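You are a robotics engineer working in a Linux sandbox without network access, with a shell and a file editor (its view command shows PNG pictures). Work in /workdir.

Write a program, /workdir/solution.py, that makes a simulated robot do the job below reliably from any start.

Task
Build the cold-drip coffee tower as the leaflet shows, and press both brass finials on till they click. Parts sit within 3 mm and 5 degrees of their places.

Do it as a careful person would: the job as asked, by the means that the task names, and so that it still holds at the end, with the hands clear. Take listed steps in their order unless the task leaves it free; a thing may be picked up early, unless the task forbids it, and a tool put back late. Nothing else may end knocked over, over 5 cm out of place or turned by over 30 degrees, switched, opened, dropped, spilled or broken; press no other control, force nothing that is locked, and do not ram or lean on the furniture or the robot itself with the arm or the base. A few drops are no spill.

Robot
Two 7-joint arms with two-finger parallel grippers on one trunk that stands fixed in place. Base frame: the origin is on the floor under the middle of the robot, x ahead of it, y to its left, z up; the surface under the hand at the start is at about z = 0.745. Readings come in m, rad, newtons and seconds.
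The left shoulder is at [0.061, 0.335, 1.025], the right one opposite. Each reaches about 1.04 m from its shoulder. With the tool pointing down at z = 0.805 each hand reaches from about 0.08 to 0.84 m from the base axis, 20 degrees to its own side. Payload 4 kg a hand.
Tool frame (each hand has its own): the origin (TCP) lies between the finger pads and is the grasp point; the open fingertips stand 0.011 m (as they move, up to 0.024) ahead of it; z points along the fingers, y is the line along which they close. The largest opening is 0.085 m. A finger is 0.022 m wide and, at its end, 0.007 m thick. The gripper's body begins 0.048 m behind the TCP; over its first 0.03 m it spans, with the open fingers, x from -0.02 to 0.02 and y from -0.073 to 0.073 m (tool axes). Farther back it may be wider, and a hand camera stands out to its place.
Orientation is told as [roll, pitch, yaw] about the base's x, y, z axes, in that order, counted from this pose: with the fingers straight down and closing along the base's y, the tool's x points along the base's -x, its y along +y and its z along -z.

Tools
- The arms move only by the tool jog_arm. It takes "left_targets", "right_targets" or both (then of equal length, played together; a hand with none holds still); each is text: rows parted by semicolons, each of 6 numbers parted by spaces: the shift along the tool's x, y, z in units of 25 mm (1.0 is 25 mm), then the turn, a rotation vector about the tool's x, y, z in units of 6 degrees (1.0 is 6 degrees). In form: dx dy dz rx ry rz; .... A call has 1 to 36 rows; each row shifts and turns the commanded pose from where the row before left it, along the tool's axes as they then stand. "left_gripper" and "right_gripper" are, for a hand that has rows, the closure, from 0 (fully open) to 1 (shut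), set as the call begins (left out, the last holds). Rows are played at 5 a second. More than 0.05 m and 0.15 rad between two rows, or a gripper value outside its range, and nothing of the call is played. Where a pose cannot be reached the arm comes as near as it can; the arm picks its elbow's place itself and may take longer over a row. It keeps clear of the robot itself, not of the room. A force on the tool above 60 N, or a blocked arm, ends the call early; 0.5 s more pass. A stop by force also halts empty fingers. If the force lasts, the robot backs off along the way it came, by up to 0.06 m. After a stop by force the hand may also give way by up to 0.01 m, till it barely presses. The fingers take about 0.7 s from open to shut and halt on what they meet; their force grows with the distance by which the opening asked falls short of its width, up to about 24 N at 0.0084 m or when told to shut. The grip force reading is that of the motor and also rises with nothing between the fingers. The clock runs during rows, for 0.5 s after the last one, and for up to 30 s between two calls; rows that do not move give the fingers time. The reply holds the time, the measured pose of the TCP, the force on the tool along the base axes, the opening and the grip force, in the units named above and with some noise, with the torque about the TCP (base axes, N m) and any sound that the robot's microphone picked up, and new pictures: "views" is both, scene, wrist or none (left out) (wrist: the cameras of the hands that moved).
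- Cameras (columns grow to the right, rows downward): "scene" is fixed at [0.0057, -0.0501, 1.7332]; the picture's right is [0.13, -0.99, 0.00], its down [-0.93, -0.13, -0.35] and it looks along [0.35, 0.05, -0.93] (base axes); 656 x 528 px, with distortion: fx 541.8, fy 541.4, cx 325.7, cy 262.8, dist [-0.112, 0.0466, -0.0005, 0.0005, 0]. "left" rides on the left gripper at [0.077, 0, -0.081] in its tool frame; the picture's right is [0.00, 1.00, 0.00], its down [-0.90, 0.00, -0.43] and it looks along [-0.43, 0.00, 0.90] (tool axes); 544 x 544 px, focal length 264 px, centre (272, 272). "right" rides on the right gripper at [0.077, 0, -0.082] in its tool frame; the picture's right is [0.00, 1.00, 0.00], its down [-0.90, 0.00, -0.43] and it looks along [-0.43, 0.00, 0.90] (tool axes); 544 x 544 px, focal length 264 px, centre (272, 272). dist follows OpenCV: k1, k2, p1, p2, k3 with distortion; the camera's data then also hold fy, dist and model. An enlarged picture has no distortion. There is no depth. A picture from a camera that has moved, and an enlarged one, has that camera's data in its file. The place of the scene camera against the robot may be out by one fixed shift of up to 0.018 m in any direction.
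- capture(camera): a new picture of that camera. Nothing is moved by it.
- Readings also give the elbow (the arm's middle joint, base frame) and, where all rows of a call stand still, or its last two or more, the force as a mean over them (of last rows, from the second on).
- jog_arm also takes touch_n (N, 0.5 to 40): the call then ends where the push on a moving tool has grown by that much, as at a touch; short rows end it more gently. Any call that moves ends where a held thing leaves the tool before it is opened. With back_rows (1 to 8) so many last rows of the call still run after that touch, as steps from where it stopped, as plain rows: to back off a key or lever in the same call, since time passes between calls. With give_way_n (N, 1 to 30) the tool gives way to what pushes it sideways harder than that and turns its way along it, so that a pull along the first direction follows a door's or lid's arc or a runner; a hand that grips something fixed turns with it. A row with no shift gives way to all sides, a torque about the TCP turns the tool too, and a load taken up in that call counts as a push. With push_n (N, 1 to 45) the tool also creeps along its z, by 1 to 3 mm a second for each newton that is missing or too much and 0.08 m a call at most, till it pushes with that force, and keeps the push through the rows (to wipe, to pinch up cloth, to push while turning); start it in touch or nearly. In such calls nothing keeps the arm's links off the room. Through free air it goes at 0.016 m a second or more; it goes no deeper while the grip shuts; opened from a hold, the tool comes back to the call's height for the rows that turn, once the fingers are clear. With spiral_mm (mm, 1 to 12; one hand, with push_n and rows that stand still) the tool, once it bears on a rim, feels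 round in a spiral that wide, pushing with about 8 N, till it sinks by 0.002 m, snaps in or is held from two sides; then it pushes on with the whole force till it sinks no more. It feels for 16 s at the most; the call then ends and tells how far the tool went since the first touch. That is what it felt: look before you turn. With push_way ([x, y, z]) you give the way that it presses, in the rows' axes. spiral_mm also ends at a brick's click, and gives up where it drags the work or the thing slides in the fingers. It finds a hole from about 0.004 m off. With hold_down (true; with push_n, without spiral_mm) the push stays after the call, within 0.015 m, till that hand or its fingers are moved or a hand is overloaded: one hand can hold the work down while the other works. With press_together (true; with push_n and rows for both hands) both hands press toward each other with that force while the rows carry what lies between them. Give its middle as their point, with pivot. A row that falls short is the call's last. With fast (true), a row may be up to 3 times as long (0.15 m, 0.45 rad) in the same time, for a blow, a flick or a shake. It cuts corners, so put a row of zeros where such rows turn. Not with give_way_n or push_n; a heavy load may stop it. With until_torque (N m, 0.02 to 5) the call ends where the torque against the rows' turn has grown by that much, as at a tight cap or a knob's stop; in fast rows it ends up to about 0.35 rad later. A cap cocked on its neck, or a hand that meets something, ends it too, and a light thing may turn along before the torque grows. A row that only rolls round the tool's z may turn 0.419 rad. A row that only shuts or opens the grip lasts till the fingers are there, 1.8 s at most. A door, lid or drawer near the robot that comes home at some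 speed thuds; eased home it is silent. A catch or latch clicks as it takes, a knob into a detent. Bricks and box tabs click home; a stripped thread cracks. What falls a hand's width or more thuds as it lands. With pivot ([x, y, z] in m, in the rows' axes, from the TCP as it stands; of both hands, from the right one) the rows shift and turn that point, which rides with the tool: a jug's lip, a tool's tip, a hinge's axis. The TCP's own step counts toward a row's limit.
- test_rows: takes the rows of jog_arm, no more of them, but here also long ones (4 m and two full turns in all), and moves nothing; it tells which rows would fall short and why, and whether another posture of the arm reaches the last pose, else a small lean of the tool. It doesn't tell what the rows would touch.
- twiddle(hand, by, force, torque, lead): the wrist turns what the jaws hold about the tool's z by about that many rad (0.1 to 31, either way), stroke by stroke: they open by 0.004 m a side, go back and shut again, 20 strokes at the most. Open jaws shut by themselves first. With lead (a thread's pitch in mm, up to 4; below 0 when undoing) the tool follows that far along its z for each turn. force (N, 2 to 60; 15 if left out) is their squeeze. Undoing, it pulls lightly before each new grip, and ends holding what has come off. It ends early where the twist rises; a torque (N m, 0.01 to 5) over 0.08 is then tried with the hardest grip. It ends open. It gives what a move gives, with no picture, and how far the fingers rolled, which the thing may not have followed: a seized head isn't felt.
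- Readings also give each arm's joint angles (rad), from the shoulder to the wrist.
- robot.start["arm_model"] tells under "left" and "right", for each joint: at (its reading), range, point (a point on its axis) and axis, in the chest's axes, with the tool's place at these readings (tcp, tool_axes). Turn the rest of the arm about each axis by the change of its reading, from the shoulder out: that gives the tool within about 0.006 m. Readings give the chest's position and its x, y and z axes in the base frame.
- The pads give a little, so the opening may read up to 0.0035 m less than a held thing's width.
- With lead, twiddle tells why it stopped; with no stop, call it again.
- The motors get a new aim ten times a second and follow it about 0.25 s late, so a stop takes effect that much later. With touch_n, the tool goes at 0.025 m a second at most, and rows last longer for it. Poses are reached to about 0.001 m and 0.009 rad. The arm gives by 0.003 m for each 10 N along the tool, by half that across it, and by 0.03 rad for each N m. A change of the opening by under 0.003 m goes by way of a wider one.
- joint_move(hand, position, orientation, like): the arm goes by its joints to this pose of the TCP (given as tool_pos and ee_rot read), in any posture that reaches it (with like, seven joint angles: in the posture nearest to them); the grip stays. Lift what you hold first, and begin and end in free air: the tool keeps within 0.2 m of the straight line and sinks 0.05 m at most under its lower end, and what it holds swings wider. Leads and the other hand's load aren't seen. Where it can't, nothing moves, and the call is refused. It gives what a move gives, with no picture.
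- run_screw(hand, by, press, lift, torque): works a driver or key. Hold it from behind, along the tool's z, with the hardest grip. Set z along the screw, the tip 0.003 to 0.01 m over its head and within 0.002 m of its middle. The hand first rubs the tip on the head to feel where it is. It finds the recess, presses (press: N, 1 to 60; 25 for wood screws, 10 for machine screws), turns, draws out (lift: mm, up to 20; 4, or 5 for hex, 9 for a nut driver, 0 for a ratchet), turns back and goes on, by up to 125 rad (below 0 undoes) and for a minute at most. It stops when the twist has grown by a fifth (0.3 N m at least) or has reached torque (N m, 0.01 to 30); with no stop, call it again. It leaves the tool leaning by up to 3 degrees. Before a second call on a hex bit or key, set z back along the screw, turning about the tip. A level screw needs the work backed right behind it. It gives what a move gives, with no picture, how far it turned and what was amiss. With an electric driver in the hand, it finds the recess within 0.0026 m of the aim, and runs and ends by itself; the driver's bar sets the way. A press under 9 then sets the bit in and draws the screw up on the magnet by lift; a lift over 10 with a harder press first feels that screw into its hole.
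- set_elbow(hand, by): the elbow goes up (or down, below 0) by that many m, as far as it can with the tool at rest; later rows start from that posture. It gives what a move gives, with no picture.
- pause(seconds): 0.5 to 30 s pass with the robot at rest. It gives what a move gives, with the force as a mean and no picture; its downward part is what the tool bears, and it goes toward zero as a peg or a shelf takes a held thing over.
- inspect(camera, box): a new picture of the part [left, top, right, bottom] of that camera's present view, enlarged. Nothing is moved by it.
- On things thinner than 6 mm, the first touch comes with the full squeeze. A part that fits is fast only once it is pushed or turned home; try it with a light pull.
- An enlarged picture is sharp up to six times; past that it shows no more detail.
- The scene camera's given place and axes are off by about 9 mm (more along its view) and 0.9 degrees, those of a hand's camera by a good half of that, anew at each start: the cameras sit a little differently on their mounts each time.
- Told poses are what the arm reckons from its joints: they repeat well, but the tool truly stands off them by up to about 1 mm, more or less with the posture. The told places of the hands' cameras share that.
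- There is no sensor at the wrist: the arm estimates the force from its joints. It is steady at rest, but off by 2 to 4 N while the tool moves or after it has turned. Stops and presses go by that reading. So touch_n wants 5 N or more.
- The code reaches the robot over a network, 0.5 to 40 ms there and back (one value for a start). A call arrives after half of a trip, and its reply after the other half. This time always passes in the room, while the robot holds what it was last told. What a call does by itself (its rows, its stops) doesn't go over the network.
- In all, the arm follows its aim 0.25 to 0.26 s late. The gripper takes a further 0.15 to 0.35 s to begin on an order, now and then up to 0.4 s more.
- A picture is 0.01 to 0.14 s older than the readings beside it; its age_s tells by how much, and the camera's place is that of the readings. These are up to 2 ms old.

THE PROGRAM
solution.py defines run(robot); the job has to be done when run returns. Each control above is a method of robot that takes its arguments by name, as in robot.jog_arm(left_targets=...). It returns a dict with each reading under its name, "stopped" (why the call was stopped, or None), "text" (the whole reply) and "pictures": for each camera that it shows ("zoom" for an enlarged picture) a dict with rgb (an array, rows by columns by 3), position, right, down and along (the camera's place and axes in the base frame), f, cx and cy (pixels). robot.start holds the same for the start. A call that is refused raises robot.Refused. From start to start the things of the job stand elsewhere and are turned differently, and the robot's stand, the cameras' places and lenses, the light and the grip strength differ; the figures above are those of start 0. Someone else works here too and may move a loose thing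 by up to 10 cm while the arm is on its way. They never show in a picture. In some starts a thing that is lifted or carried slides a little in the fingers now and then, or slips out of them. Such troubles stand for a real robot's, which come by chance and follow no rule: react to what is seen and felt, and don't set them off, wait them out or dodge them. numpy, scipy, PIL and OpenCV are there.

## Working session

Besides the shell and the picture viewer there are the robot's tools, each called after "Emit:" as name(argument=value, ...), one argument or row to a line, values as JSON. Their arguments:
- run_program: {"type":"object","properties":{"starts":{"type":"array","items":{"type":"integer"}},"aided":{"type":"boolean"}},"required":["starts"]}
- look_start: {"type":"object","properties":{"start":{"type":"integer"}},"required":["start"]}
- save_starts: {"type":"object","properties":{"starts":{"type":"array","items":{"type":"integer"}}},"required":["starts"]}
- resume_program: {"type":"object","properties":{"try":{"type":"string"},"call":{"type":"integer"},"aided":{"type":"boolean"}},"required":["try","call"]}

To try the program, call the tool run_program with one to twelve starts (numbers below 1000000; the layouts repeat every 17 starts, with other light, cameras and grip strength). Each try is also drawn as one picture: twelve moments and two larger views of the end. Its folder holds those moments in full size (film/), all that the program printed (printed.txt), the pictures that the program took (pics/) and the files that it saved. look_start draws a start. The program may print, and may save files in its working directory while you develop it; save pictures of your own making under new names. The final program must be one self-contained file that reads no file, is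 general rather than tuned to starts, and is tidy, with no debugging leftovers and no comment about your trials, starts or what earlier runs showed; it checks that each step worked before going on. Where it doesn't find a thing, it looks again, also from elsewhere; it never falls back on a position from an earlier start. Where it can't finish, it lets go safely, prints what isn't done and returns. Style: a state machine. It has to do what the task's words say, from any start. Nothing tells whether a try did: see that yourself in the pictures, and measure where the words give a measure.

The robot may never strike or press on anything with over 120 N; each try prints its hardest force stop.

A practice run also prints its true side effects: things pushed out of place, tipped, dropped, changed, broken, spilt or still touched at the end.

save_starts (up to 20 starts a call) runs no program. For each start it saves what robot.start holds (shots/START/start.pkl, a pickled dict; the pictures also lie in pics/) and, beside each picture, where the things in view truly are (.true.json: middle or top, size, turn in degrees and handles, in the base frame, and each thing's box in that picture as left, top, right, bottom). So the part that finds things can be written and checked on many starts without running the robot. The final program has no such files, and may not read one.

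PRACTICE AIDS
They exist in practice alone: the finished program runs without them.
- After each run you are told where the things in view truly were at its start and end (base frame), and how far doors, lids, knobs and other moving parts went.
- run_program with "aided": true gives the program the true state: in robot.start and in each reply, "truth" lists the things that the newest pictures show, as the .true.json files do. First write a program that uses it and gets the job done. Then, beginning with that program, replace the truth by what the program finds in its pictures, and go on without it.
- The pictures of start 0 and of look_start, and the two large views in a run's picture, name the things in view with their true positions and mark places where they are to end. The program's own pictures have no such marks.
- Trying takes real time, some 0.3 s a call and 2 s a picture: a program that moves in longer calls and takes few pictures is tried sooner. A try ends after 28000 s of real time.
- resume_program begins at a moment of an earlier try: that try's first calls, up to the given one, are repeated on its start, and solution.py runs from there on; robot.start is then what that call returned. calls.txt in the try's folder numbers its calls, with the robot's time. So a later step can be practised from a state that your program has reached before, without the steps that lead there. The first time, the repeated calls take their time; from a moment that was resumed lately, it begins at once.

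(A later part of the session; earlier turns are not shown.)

View /workdir/runs/025_start111/film.png

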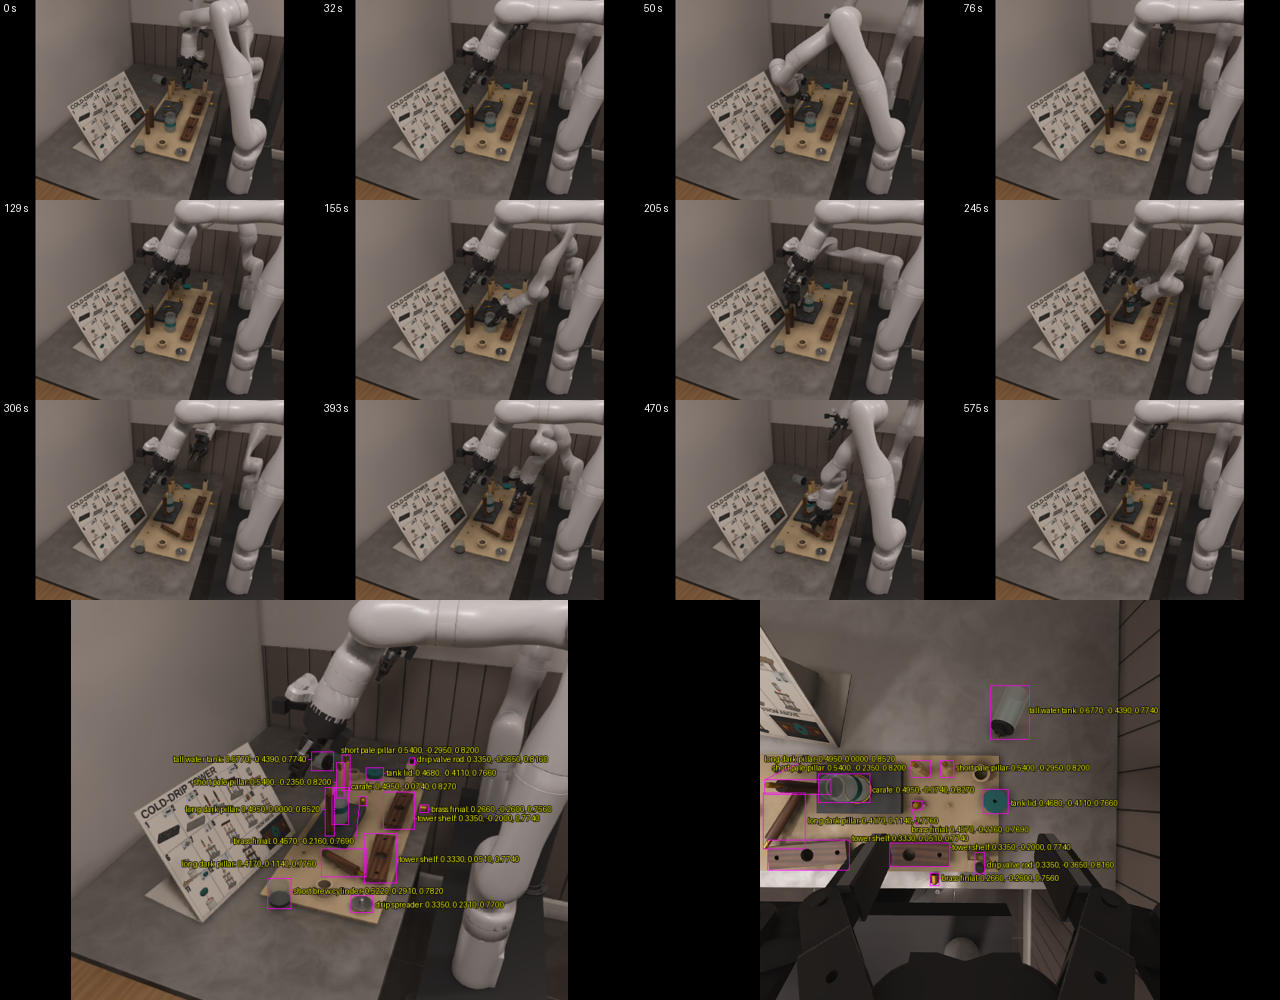

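```bash
cd /workdir && ls && cat runs/025_start111/printed.txt && wc -l src/*.py && cat src/j_job.py
```

```text
build.sh
exp
log.txt
mont.py
pics
runs
shots
solution.py
solution_025.py
src
src_022
src_023
src_024
src_025
src_pre_tidy
start0
truthlib.py
Setback: the right arm was stopped on its way: stopped in row 8 (right hand): the held thing left the tool; the commanded pose is now the measured one
Not done: long dark pillar, tower shelf, short brew cylinder, drip spreader, short pale pillar, short pale pillar, tower shelf, brass finial, brass finial, tall water tank, tank lid, drip valve rod
   168 src/a_geometry.py
   163 src/b_parts.py
   181 src/c_arm.py
   236 src/d_views.py
   248 src/e_detect.py
   220 src/f_world.py
   315 src/g_search.py
   209 src/h_grasps.py
   146 src/i_hand.py
   461 src/j_job.py
  2347 total


# ---------------------------------------------------------------- the job

# Views of the table, round by round, for the left arm (the right one's mirror them):
# the target's place from the board's middle, then heading, lean and distance.
TABLE_VIEWS = [
    [(0.02, 0.42, 0, 0, 0.46), (0.05, 0.36, 0, 40, 0.46), (0.02, 0.22, 0, 10, 0.46), (0.05, 0.10, -30, 30, 0.46)],
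    [(0.25, 0.45, 0, 20, 0.42), (0.22, 0.15, -60, 30, 0.42), (-0.08, 0.48, 45, 10, 0.36), (-0.08, 0.16, -90, 10, 0.36)],
    [(0.12, 0.52, -45, 0, 0.34), (0.14, 0.28, -90, 20, 0.34), (-0.1, 0.32, -60, 0, 0.34), (0.0, 0.06, -120, 20, 0.38)]]
FOOT_VIEWS = [(-30, 40, 0.33), (-105, 30, 0.31), (-120, 0, 0.29), (30, 10, 0.29)]
# Where a part that does not go in is tried next: across and along the fingers' closing line.
FEELERS = [(0, 0), (0, 0), (0.0018, 0), (-0.0018, 0), (0, 0.0018), (0, -0.0018), (0.0035, 0), (-0.0035, 0)]
MOST_SETBACKS, MOST_ATTEMPTS = 14, 9


class Job:
    """The state machine. Each state is a method that gives the next state; a Setback leads to recover."""

    def __init__(self, robot):
        # A fit that fails on a useless picture counts as a setback, and so does a refused call.
        self.troubles = (Setback, robot.Refused, ArithmeticError, LookupError, ValueError, cv2.error)
        left, right = Arm(robot, 'left'), Arm(robot, 'right')
        self.hands = [Hand(left, right), Hand(right, left)]
        self.world = self.transfer = self.step = self.bearers = None
        self.done, self.barred, self.attempts = {}, set(), dict.fromkeys(STEPS, 0)
        self.unclicked, self.setbacks, self.verified = set(), 0, False

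    def run(self):
        state = self.wake
        while state:
            try:
                state = state()
            except self.troubles as trouble:
                print(f'Setback: {trouble}')
                self.setbacks += 1
                state = self.recover if self.setbacks <= MOST_SETBACKS else self.finish

    # ---- helpers

    def berth(self, step):
        return Berth(self.world.foot.pose @ frame((0, step.across / 1000, step.height / 1000)), step.depth / 1000)

    def source(self, thing):
        """The berth from which a loose thing is taken; in the stand and in the tower it has a way to rise."""
        depths = [step.depth / 1000 for step in STEPS if step.kind is thing.kind and
                  (np.linalg.norm(thing.pose[:3, 3] - self.berth(step).pose[:3, 3]) < step.depth / 1000 + 0.01 or
                   (step.kind is VALVE and thing.pose[2, 2] > 0.9))]
        return Berth(thing.pose, max(depths, default=0.015))

    def call_up(self, hand):
        """Clears the way for one hand by sending the other home."""
        for other in self.hands:
            if other is not hand:
                other.go_home()

    def tour(self, hand, stops, radius):
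        """Views from each stop (target, heading, lean, distance) that the hand can get to."""
        self.call_up(hand)
        return [hand.shoot(ring(target[:2], radius, target[2], 0.05)[0]) for target, heading, lean, distance in stops
                if hand.face(target, hand.arm.side * heading, lean, distance)]

    def table_tour(self, hand, number):
        """This round's views of the hand's side of the table."""
        board, side = hand.world.board.pose, hand.arm.side
        stops = [(place(board, (x, side * y, 0.015)), *wish) for x, y, *wish in TABLE_VIEWS[number]]
        return self.tour(hand, stops, 0.29)

    def table_views(self, number):
        return [view for hand in self.hands for view in self.table_tour(hand, number)]

    def tower_views(self):
        """Views of what is built and of the place of the present step."""
        things = [self.world.foot, *self.world.parts(built=True)]
        things += [Thing(self.step.kind, self.berth(self.step).pose)] if self.step else []
        skin, views = np.vstack([place(thing.pose, thing.kind.skin) for thing in things]), []
        for hand in self.hands:
            self.call_up(hand)
            for heading, lean in ((-25, 70), (-60, 50)):
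                if hand.face((skin.min(0) + skin.max(0)) / 2, hand.arm.side * heading, lean, 0.4):
                    views.append(hand.shoot(skin))
        follow_shift(self.world, views)
        for view in views:
            anchor(view, self.world.fixtures())
        return views

    def bearers_of(self, step):
        """The foot and the parts of earlier steps that the part of this step rests on."""
        thing = Thing(step.kind, self.berth(step).pose)
        earlier = [self.world.foot] + [self.done[other] for other in STEPS[:STEPS.index(step)] if other in self.done]
        return [lower for lower in earlier if overlap(thing, lower.solids()) > -0.002]

    def covered(self, step):
        """Whether the part of a later step is in the way of lifting the part of this one."""
        later = [solid for other in STEPS[STEPS.index(step) + 1:] if other in self.done
                 for solid in self.done[other].solids()]
        berth = self.berth(step)
        return any(overlap(Thing(step.kind, shifted(berth.pose, UP * rise)), later) > 0
                   for rise in np.linspace(0.005, berth.depth + HOVER, 4))

    def unbuild(self, step, pose=None):
        """Marks a step as not done; its part counts as loose at the pose, or else as lost."""
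        thing = self.done.pop(step)
        thing.built = False
        if pose is None:
            self.world.things.remove(thing)
        else:
            thing.pose = pose

    def audit(self, views):
        """Undoes, from the top down, the steps whose parts are no longer in their places.

        A part that was lost on its way may have fallen into its place, or nearly.
        """
        for step in reversed([step for step in STEPS if step in self.done]):
            thing = self.done[step]
            if not self.covered(step):
                share, pose = misfit(self.world, thing, views, trusted=True)
                if share > 1:
                    print(f'The {thing.kind.name} is not in its place.')
                    self.unbuild(step, pose if share < np.inf else None)
        if self.step and self.step not in self.done and self.step.kind in self.missing():
            thing = Thing(self.step.kind, self.berth(self.step).pose)
            share, pose = misfit(self.world, thing, views, trusted=False)
            if share < np.inf:
                self.world.things.append(thing)
                thing.built, self.done[self.step] = True, thing
                if share > 1 or thing.kind is FINIAL:
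                    self.unbuild(self.step, pose)

    def missing(self):
        kinds = [step.kind for step in STEPS]
        for thing in self.world.things[3:]:
            kinds.remove(thing.kind)
        return kinds

    def take_stock(self, views, askew):
        """Checks the loose parts against the views and looks for the missing ones; gives all finds, weak ones too."""
        world = self.world
        for thing in world.parts(built=False):
            if not stays(world, thing, views):
                world.things.remove(thing)
        for kind, at in STOCK:
            thing = Thing(kind, world.board.pose @ frame(at))
            if kind in self.missing() and all(thing.distance(other) > 0.02 for other in world.things):
                if pinpoint(world, thing, best_views(thing.middle(), views, 5)).merit > 0.05:
                    world.things.append(thing)
        offers = search(world, self.missing(), views, askew) if self.missing() else []
        found = best_set(world, self.missing(), offers)
        world.things += found
        for thing in found:
            polish(world, thing, views)
            pinpoint(world, thing, best_views(thing.middle(), views, 5))
        return [thing for merit, thing in offers if merit > -0.2]

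    def follow_up(self, hints):
        """Looks closely where the views hint at a missing part, and keeps what is there; gives the new views."""
        views, tried = [], []
        for thing in hints:
            if len(tried) < 3 and thing.kind in self.missing() and not clashes(thing, self.world.things[3:] + tried):
                tried.append(Thing(thing.kind, thing.pose))
                hand = min(self.hands, key=lambda hand: np.linalg.norm(hand.arm.home[:3, 3] - thing.middle()))
                self.call_up(hand)
                if hand.face(thing.middle(), 0, 20, 0.26, thing):
                    views.append(hand.shoot(cube(thing.middle(), thing.kind.extent + 0.012)))
                    if identify(self.world, thing, views[-1:]) > 0.08:
                        self.world.things.append(thing)
        return views

    # ---- states

    def wake(self):
        """Brings both arms to the home posture, over everything on the table; after a setback, a little off it."""
        for hand in self.hands:
            arm = hand.arm
            arm.move([shifted(arm.aim, UP * max(0.0, 1.12 - arm.aim[2, 3]))], rest=0)
            arm.swing(HOME_JOINTS)
            elsewhere = 0.04 * min(self.setbacks, 3) * np.array([(-1) ** self.setbacks, -arm.side, 1])
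            arm.move([shifted(arm.home, elsewhere)])
        return self.orient

    def orient(self):
        """Finds the foot, the board and the leaflet, and learns how the cameras sit on their mounts."""
        for hand in self.hands:
            hand.study_fingers()
        first = [hand.shoot() for hand in self.hands]
        world = find_fixtures(first)
        views, feet = [], []
        for hand in self.hands:
            hand.world = world
        for hand, view in zip(self.hands, first):
            own = [view] + self.table_tour(hand, 0)
            calibrate(hand.lens, own, world)
            refit(world.leaflet, first + views + own, (), (0.03, 0.03, 0.001), (0.001, 0.001, 0.2),
                  narrowing(0.02, 0.003))
            close = self.tour(hand, [(world.foot.middle(), *wish) for wish in FOOT_VIEWS], 0.15)
            foot, support = calibrate(hand.lens, own + close, world)
            if support < 0.4 or len(close) < 2:
                raise Setback(f'the {hand.arm.name} camera does not show the foot clearly')
            views += own
            feet.append(foot)
        world.foot.pose = between(*feet, [0.5])[0]
        world.board.pose = frame((*world.board.pose[:2, 3], world.foot.pose[2, 3] - 0.012), world.foot.pose[:3, :3])
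        refit(world.board, views, world.foot.opaque(), (0.01, 0.01, 0.0002), (1e-4, 1e-4, 0.03),
              narrowing(0.008, 0.001))
        self.world = world
        return functools.partial(self.survey, views)

    def survey(self, views):
        """Accounts for every part; while one is missing it looks again from other places."""
        for number in range(len(TABLE_VIEWS)):
            fresh = self.table_views(number) if number else views
            for view in fresh:
                anchor(view, self.world.fixtures(), self.world.opaque(self.world.fixtures()))
            views = [*views, *fresh] if number else fresh
            views = views + self.follow_up(self.take_stock(views, askew=number > 0))
            if not self.missing():
                return self.plan
        print('Not found: ' + ', '.join(kind.name for kind in self.missing()))
        return self.plan

    def review(self, upset=False):
        """Looks the tower over from both sides; after an upset, or if a part is missing, the table too."""
        views = self.tower_views()
        self.audit(views)
        self.verified = len(self.done) == len(STEPS)
        if self.verified:
            return self.finish
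        return functools.partial(self.survey, views + self.table_views(0)) if upset or self.missing() else self.plan

    def plan(self):
        """Picks the next step of the leaflet, and a part, a hand and a grasp for it."""
        self.step = next((step for step in STEPS if step not in self.done), None)
        if self.step is None:
            return self.review
        things = [thing for thing in self.world.parts(built=False) if thing.kind is self.step.kind]
        self.attempts[self.step] += 1 if things else MOST_ATTEMPTS // 2
        if self.attempts[self.step] > MOST_ATTEMPTS:
            return self.finish
        if not things:
            raise Setback(f'the {self.step.kind.name} is not in sight')
        goal = self.berth(self.step)
        things.sort(key=lambda thing: np.linalg.norm(thing.pose[:3, 3] - goal.pose[:3, 3]))
        if np.linalg.norm(things[0].pose[:3, 3] - goal.pose[:3, 3]) < 0.05:
            things = things[:1]
        self.transfer = cheapest_transfer(((Site(hand, thing, self.source(thing)), Site(hand, thing, goal))
                                           for thing in things for hand in self.hands), barred=self.barred)
        self.bearers = self.bearers_of(self.step)
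        for thing in things:
            if self.transfer is None:
                self.transfer, self.bearers = detour(self.hands, thing, self.source(thing), goal, self.barred), []
        if self.transfer is None:
            self.barred.clear()
            raise Setback(f'no grasp reaches the {self.step.kind.name}')
        return self.overlook

    def overlook(self):
        """Looks at the part and its neighbours from above before the hand goes down among them."""
        world, transfer = self.world, self.transfer
        hand, thing, ahead = transfer.hand, transfer.thing, transfer.take[:3, 2] + 0.01 * transfer.take[:3, 0]
        self.call_up(hand)
        hand.arm.grip(WIDEST, 1)
        if not hand.face(thing.middle(), np.degrees(np.arctan2(ahead[1], ahead[0])), 20, 0.26, thing):
            return functools.partial(self.approach, [])
        wide = hand.shoot(ring(thing.middle()[:2], 0.24, thing.middle()[2], 0.05)[0])
        anchor(wide, world.fixtures(), world.opaque(world.fixtures()))
        for other in world.parts(built=False):
            if other is not thing and thing.distance(other) < 0.3 and not stays(world, other, [wide]):
                if not stays(world, other, [hand.shoot(cube(other.middle(), other.kind.extent + 0.01))]):
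                    raise Setback(f'the {other.kind.name} is no longer where it was')
        close = hand.shoot(cube(thing.middle(), thing.kind.extent + 0.012))
        close.drift = wide.drift
        return functools.partial(self.approach, [close]) if self.confirm([close]) else self.plan

    def confirm(self, views):
        """Finds the part in the views; True if the planned grasp still suits it."""
        transfer = self.transfer
        thing = transfer.thing
        if identify(self.world, thing, views) < -0.03 or not stays(self.world, thing, views[-1:]):
            self.world.things.remove(thing)
            raise Setback(f'the {thing.kind.name} is no longer where it was')
        thing.pose = aligned(thing.kind, thing.pose, transfer.source.pose)
        shift, angle = offset(thing.kind, thing.pose, transfer.source.pose)
        share = max(np.linalg.norm(shift[:2]) / 0.005, abs(shift[2]) / 0.002, angle / (6 * DEG))
        return share < max(1, self.attempts[self.step] / 3)

    def approach(self, views):
        """Brings the open hand just short of the part and looks once more."""
        transfer = self.transfer
        hand, thing = transfer.hand, transfer.thing
        hand.arm.grip(gape(thing.kind), 1)
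        lifted = shifted(transfer.take, UP * (transfer.source.depth + HOVER))
        if not hand.travel(standoff(transfer.take), [transfer.take, lifted]):
            self.barred.add((hand, thing, transfer.grasp.attitude))
            return self.plan
        view, seen = hand.shoot(cube(thing.middle(), thing.kind.extent + 0.012)), Thing(thing.kind, thing.pose)
        refit(seen, [view], self.world.opaque([thing]), (0.002, 0.002, 0.0012), 1e-3, (0.003, 0.002, 0.001, 0.0006))
        view.drift = frame((thing.middle() - seen.middle()) * bool(views))
        if not self.confirm([*views, view]):
            return self.plan
        return functools.partial(self.take, inverse(view.drift) @ thing.pose)

    def take(self, pose):
        """Grips the part, which stands at this pose for the arm, and lifts it free."""
        transfer = self.transfer
        hand, thing, arm = transfer.hand, transfer.thing, transfer.hand.arm
        take = pose @ inverse(transfer.source.pose) @ transfer.take
        arrived = arm.move([standoff(take), take], step=0.012, touch_n=12) and arm.grip(0, 5)
        if not arrived or not hand.holds(thing.kind):
            self.barred.add((hand, thing, transfer.grasp.attitude))
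            arm.grip(gape(thing.kind))
            arm.move([standoff(arm.aim)], step=0.012)
            raise Setback(f'the fingers did not close on the {thing.kind.name}')
        hand.load, hand.hold = thing, inverse(arm.pose) @ pose
        hand.hold[1, 3] -= place(hand.hold, UP * WAISTS[thing.kind].best / 1000)[1]
        transfer.source, transfer.take = Berth(thing.pose, transfer.source.depth), take
        lifted = shifted(take, UP * (transfer.source.depth + HOVER))
        if not arm.move([lifted], step=0.012) or not hand.holds(thing.kind):
            raise Setback(f'the {thing.kind.name} slipped out of the fingers')
        return self.carry

    def carry(self):
        """Carries the part to a place over its berth, with room to sag if it can; with no way there, it is put back."""
        transfer = self.transfer
        hand, over = transfer.hand, shifted(transfer.leave, UP * (transfer.goal.depth + HOVER))
        if hand.travel(shifted(over, UP * SAG), [transfer.leave], by_home=False) or hand.travel(over, [transfer.leave]):
            return self.seat
        if transfer.goal is transfer.source:
            raise Setback(f'no way leads on with the {transfer.thing.kind.name}')
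        return self.put_back

    def put_back(self):
        """Makes the place that the part came from its goal."""
        transfer = self.transfer
        hand, thing = transfer.hand, transfer.thing
        self.barred.add((hand, thing, transfer.grasp.attitude))
        transfer.leave = aligned(thing.kind, transfer.source.pose, transfer.take @ hand.hold) @ inverse(hand.hold)
        transfer.goal, self.bearers = transfer.source, []
        return self.carry

    def seat(self):
        """Lowers the part into its berth by sight and touch; if it catches, it is lifted and tried a little aside."""
        transfer = self.transfer
        hand, arm, goal, kind = transfer.hand, transfer.hand.arm, transfer.goal, transfer.thing.kind
        turned = angle_between(transfer.source.pose[:3, 2], UP) > 0.1 or angle_between(goal.pose[:3, 2], UP) > 0.1
        hover, clicks = UP * (goal.depth + HOVER), arm.clicks
        for number, feeler in enumerate(FEELERS):
            seated, _ = hand.gauge(goal, self.bearers, 0.005 if turned and not number else 0.002)
            distance, angle = gap(shifted(seated, UP * max(hover[2], arm.aim[2, 3] - seated[2, 3])), arm.aim)
            if distance > 0.012 or angle > 8 * DEG:
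                if not hand.fits(seated) or not hand.travel(shifted(seated, hover), [seated]):
                    break
                seated, _ = hand.gauge(goal, self.bearers, 0.002)
            left = self.lower(seated, *feeler)
            if self.bearers and -0.008 < left < min(0.008, goal.depth / 2) + 0.0004 * number:
                return functools.partial(self.press, clicks) if kind is FINIAL else self.release
            if not self.bearers and (left < 0.006 or number > 1):
                return self.release
            arm.move([shifted(arm.aim, UP * max(0.01, goal.depth + HOVER - left))], step=0.004)
        if goal is transfer.source:
            raise Setback(f'the {kind.name} cannot be put back')
        return self.put_back

    def lower(self, seated, across, along):
        """Goes down until the part touches, with a last look just over the berth; gives the height that is left.

        A part with play in its hole is moved toward its proper place once it has entered.
        """
        hand, goal, kind = self.transfer.hand, self.transfer.goal, self.transfer.thing.kind
        arm, ready = hand.arm, UP * (goal.depth + 0.004)
        if arm.move([shifted(seated, ready)], step=0.008, swing=0.04, touch_n=8):
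            lag = arm.aim[:3, 3] - arm.pose[:3, 3]
            seated, trim = hand.gauge(goal, self.bearers, 0.0005)
            trim = unit(trim) * min(np.linalg.norm(trim), PLAY if self.bearers and kind not in FIRM else 0)
            closing = unit(seated[:3, 1] * (1, 1, 0))
            aim = shifted(seated, lag + along * closing + across * np.cross(closing, UP))
            if arm.move([shifted(aim, ready)], step=0.004, swing=0.04, rest=1, touch_n=8):
                entered = UP * min(goal.depth / 2 + 0.001, 0.008)
                way = [shifted(aim, entered), shifted(aim, trim + entered / 2), shifted(aim, trim - UP * 0.02)]
                arm.move(way, step=0.002 if kind is VALVE else 0.001, rest=0, touch_n=6)
        hand.expect_load()
        return arm.pose[2, 3] - seated[2, 3]

    def press(self, clicks):
        """Presses the finial on until it clicks."""
        arm = self.transfer.hand.arm
        for force in (12, 16, 20):
            if arm.clicks == clicks:
                arm.play([arm.aim] * 6, push_n=force, push_way=(-arm.aim[2, :3]).tolist())
        if arm.clicks == clicks:
            self.unclicked.add(self.step)
        else:
            self.unclicked.discard(self.step)
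        arm.play([arm.aim] * 2)
        return self.release

    def release(self):
        """Opens the fingers and draws the hand back."""
        transfer = self.transfer
        hand, thing = transfer.hand, transfer.thing
        hand.arm.grip(gape(thing.kind))
        hand.load, thing.pose = None, transfer.goal.pose
        hand.arm.move([standoff(hand.arm.aim)], step=0.012)
        if not self.bearers:
            return self.recover if transfer.goal is transfer.source else self.plan
        thing.built, self.done[self.step] = True, thing
        return self.check

    def check(self):
        """Looks whether the part that was just left sits in its place; in doubt, also from the sides."""
        world, hand, thing = self.world, self.transfer.hand, self.transfer.thing
        view = hand.shoot(cube(thing.middle(), thing.kind.extent + 0.03))
        anchor(view, [other for other in world.fixtures() if other is not thing], thing.opaque())
        if self.step in self.unclicked:
            self.unbuild(self.step, thing.pose)
            return self.review
        return self.review if misfit(world, thing, [view], trusted=False)[0] > 1 else self.plan

    def recover(self):
        """Empties the hands, takes them out of the way and finds out how things stand now."""
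        if self.world is None:
            return self.wake
        for hand in self.hands:
            if hand.load is not None and hand.holds(hand.load.kind) and self.transfer.goal is not self.transfer.source:
                return self.put_back
            self.empty(hand)
        for hand in self.hands:
            hand.go_home()
        return functools.partial(self.review, upset=True)

    def empty(self, hand):
        """Opens the hand; a part that it still holds is first lowered until it rests."""
        thing, arm = hand.load, hand.arm
        if thing is not None:
            if arm.opening > 0.003:
                arm.move([shifted(arm.aim, UP * (TABLE_HEIGHT - arm.aim[2, 3]))], step=0.003, touch_n=6)
            arm.grip(gape(thing.kind))
            arm.move([shifted(arm.aim, UP * 0.03 - 0.03 * arm.aim[:3, 2])], step=0.01, touch_n=12)
            self.world.things.remove(thing)
            hand.load = None

    def finish(self):
        """Lets go, takes the hands clear and tells how the job stands."""
        for hand in self.hands if self.world else ():
            try:
                self.empty(hand)
                hand.go_home()
            except self.troubles as trouble:
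                print(f'The {hand.arm.name} hand did not get home: {trouble}')
        undone = [step.kind.name for step in STEPS if step not in self.done]
        if undone:
            print('Not done: ' + ', '.join(undone))
        elif self.verified:
            print('The tower is built and both finials clicked.')
        else:
            print('All parts are put in, but the last look at the tower is not done.')
        return None


def run(robot):
    Job(robot).run()
```

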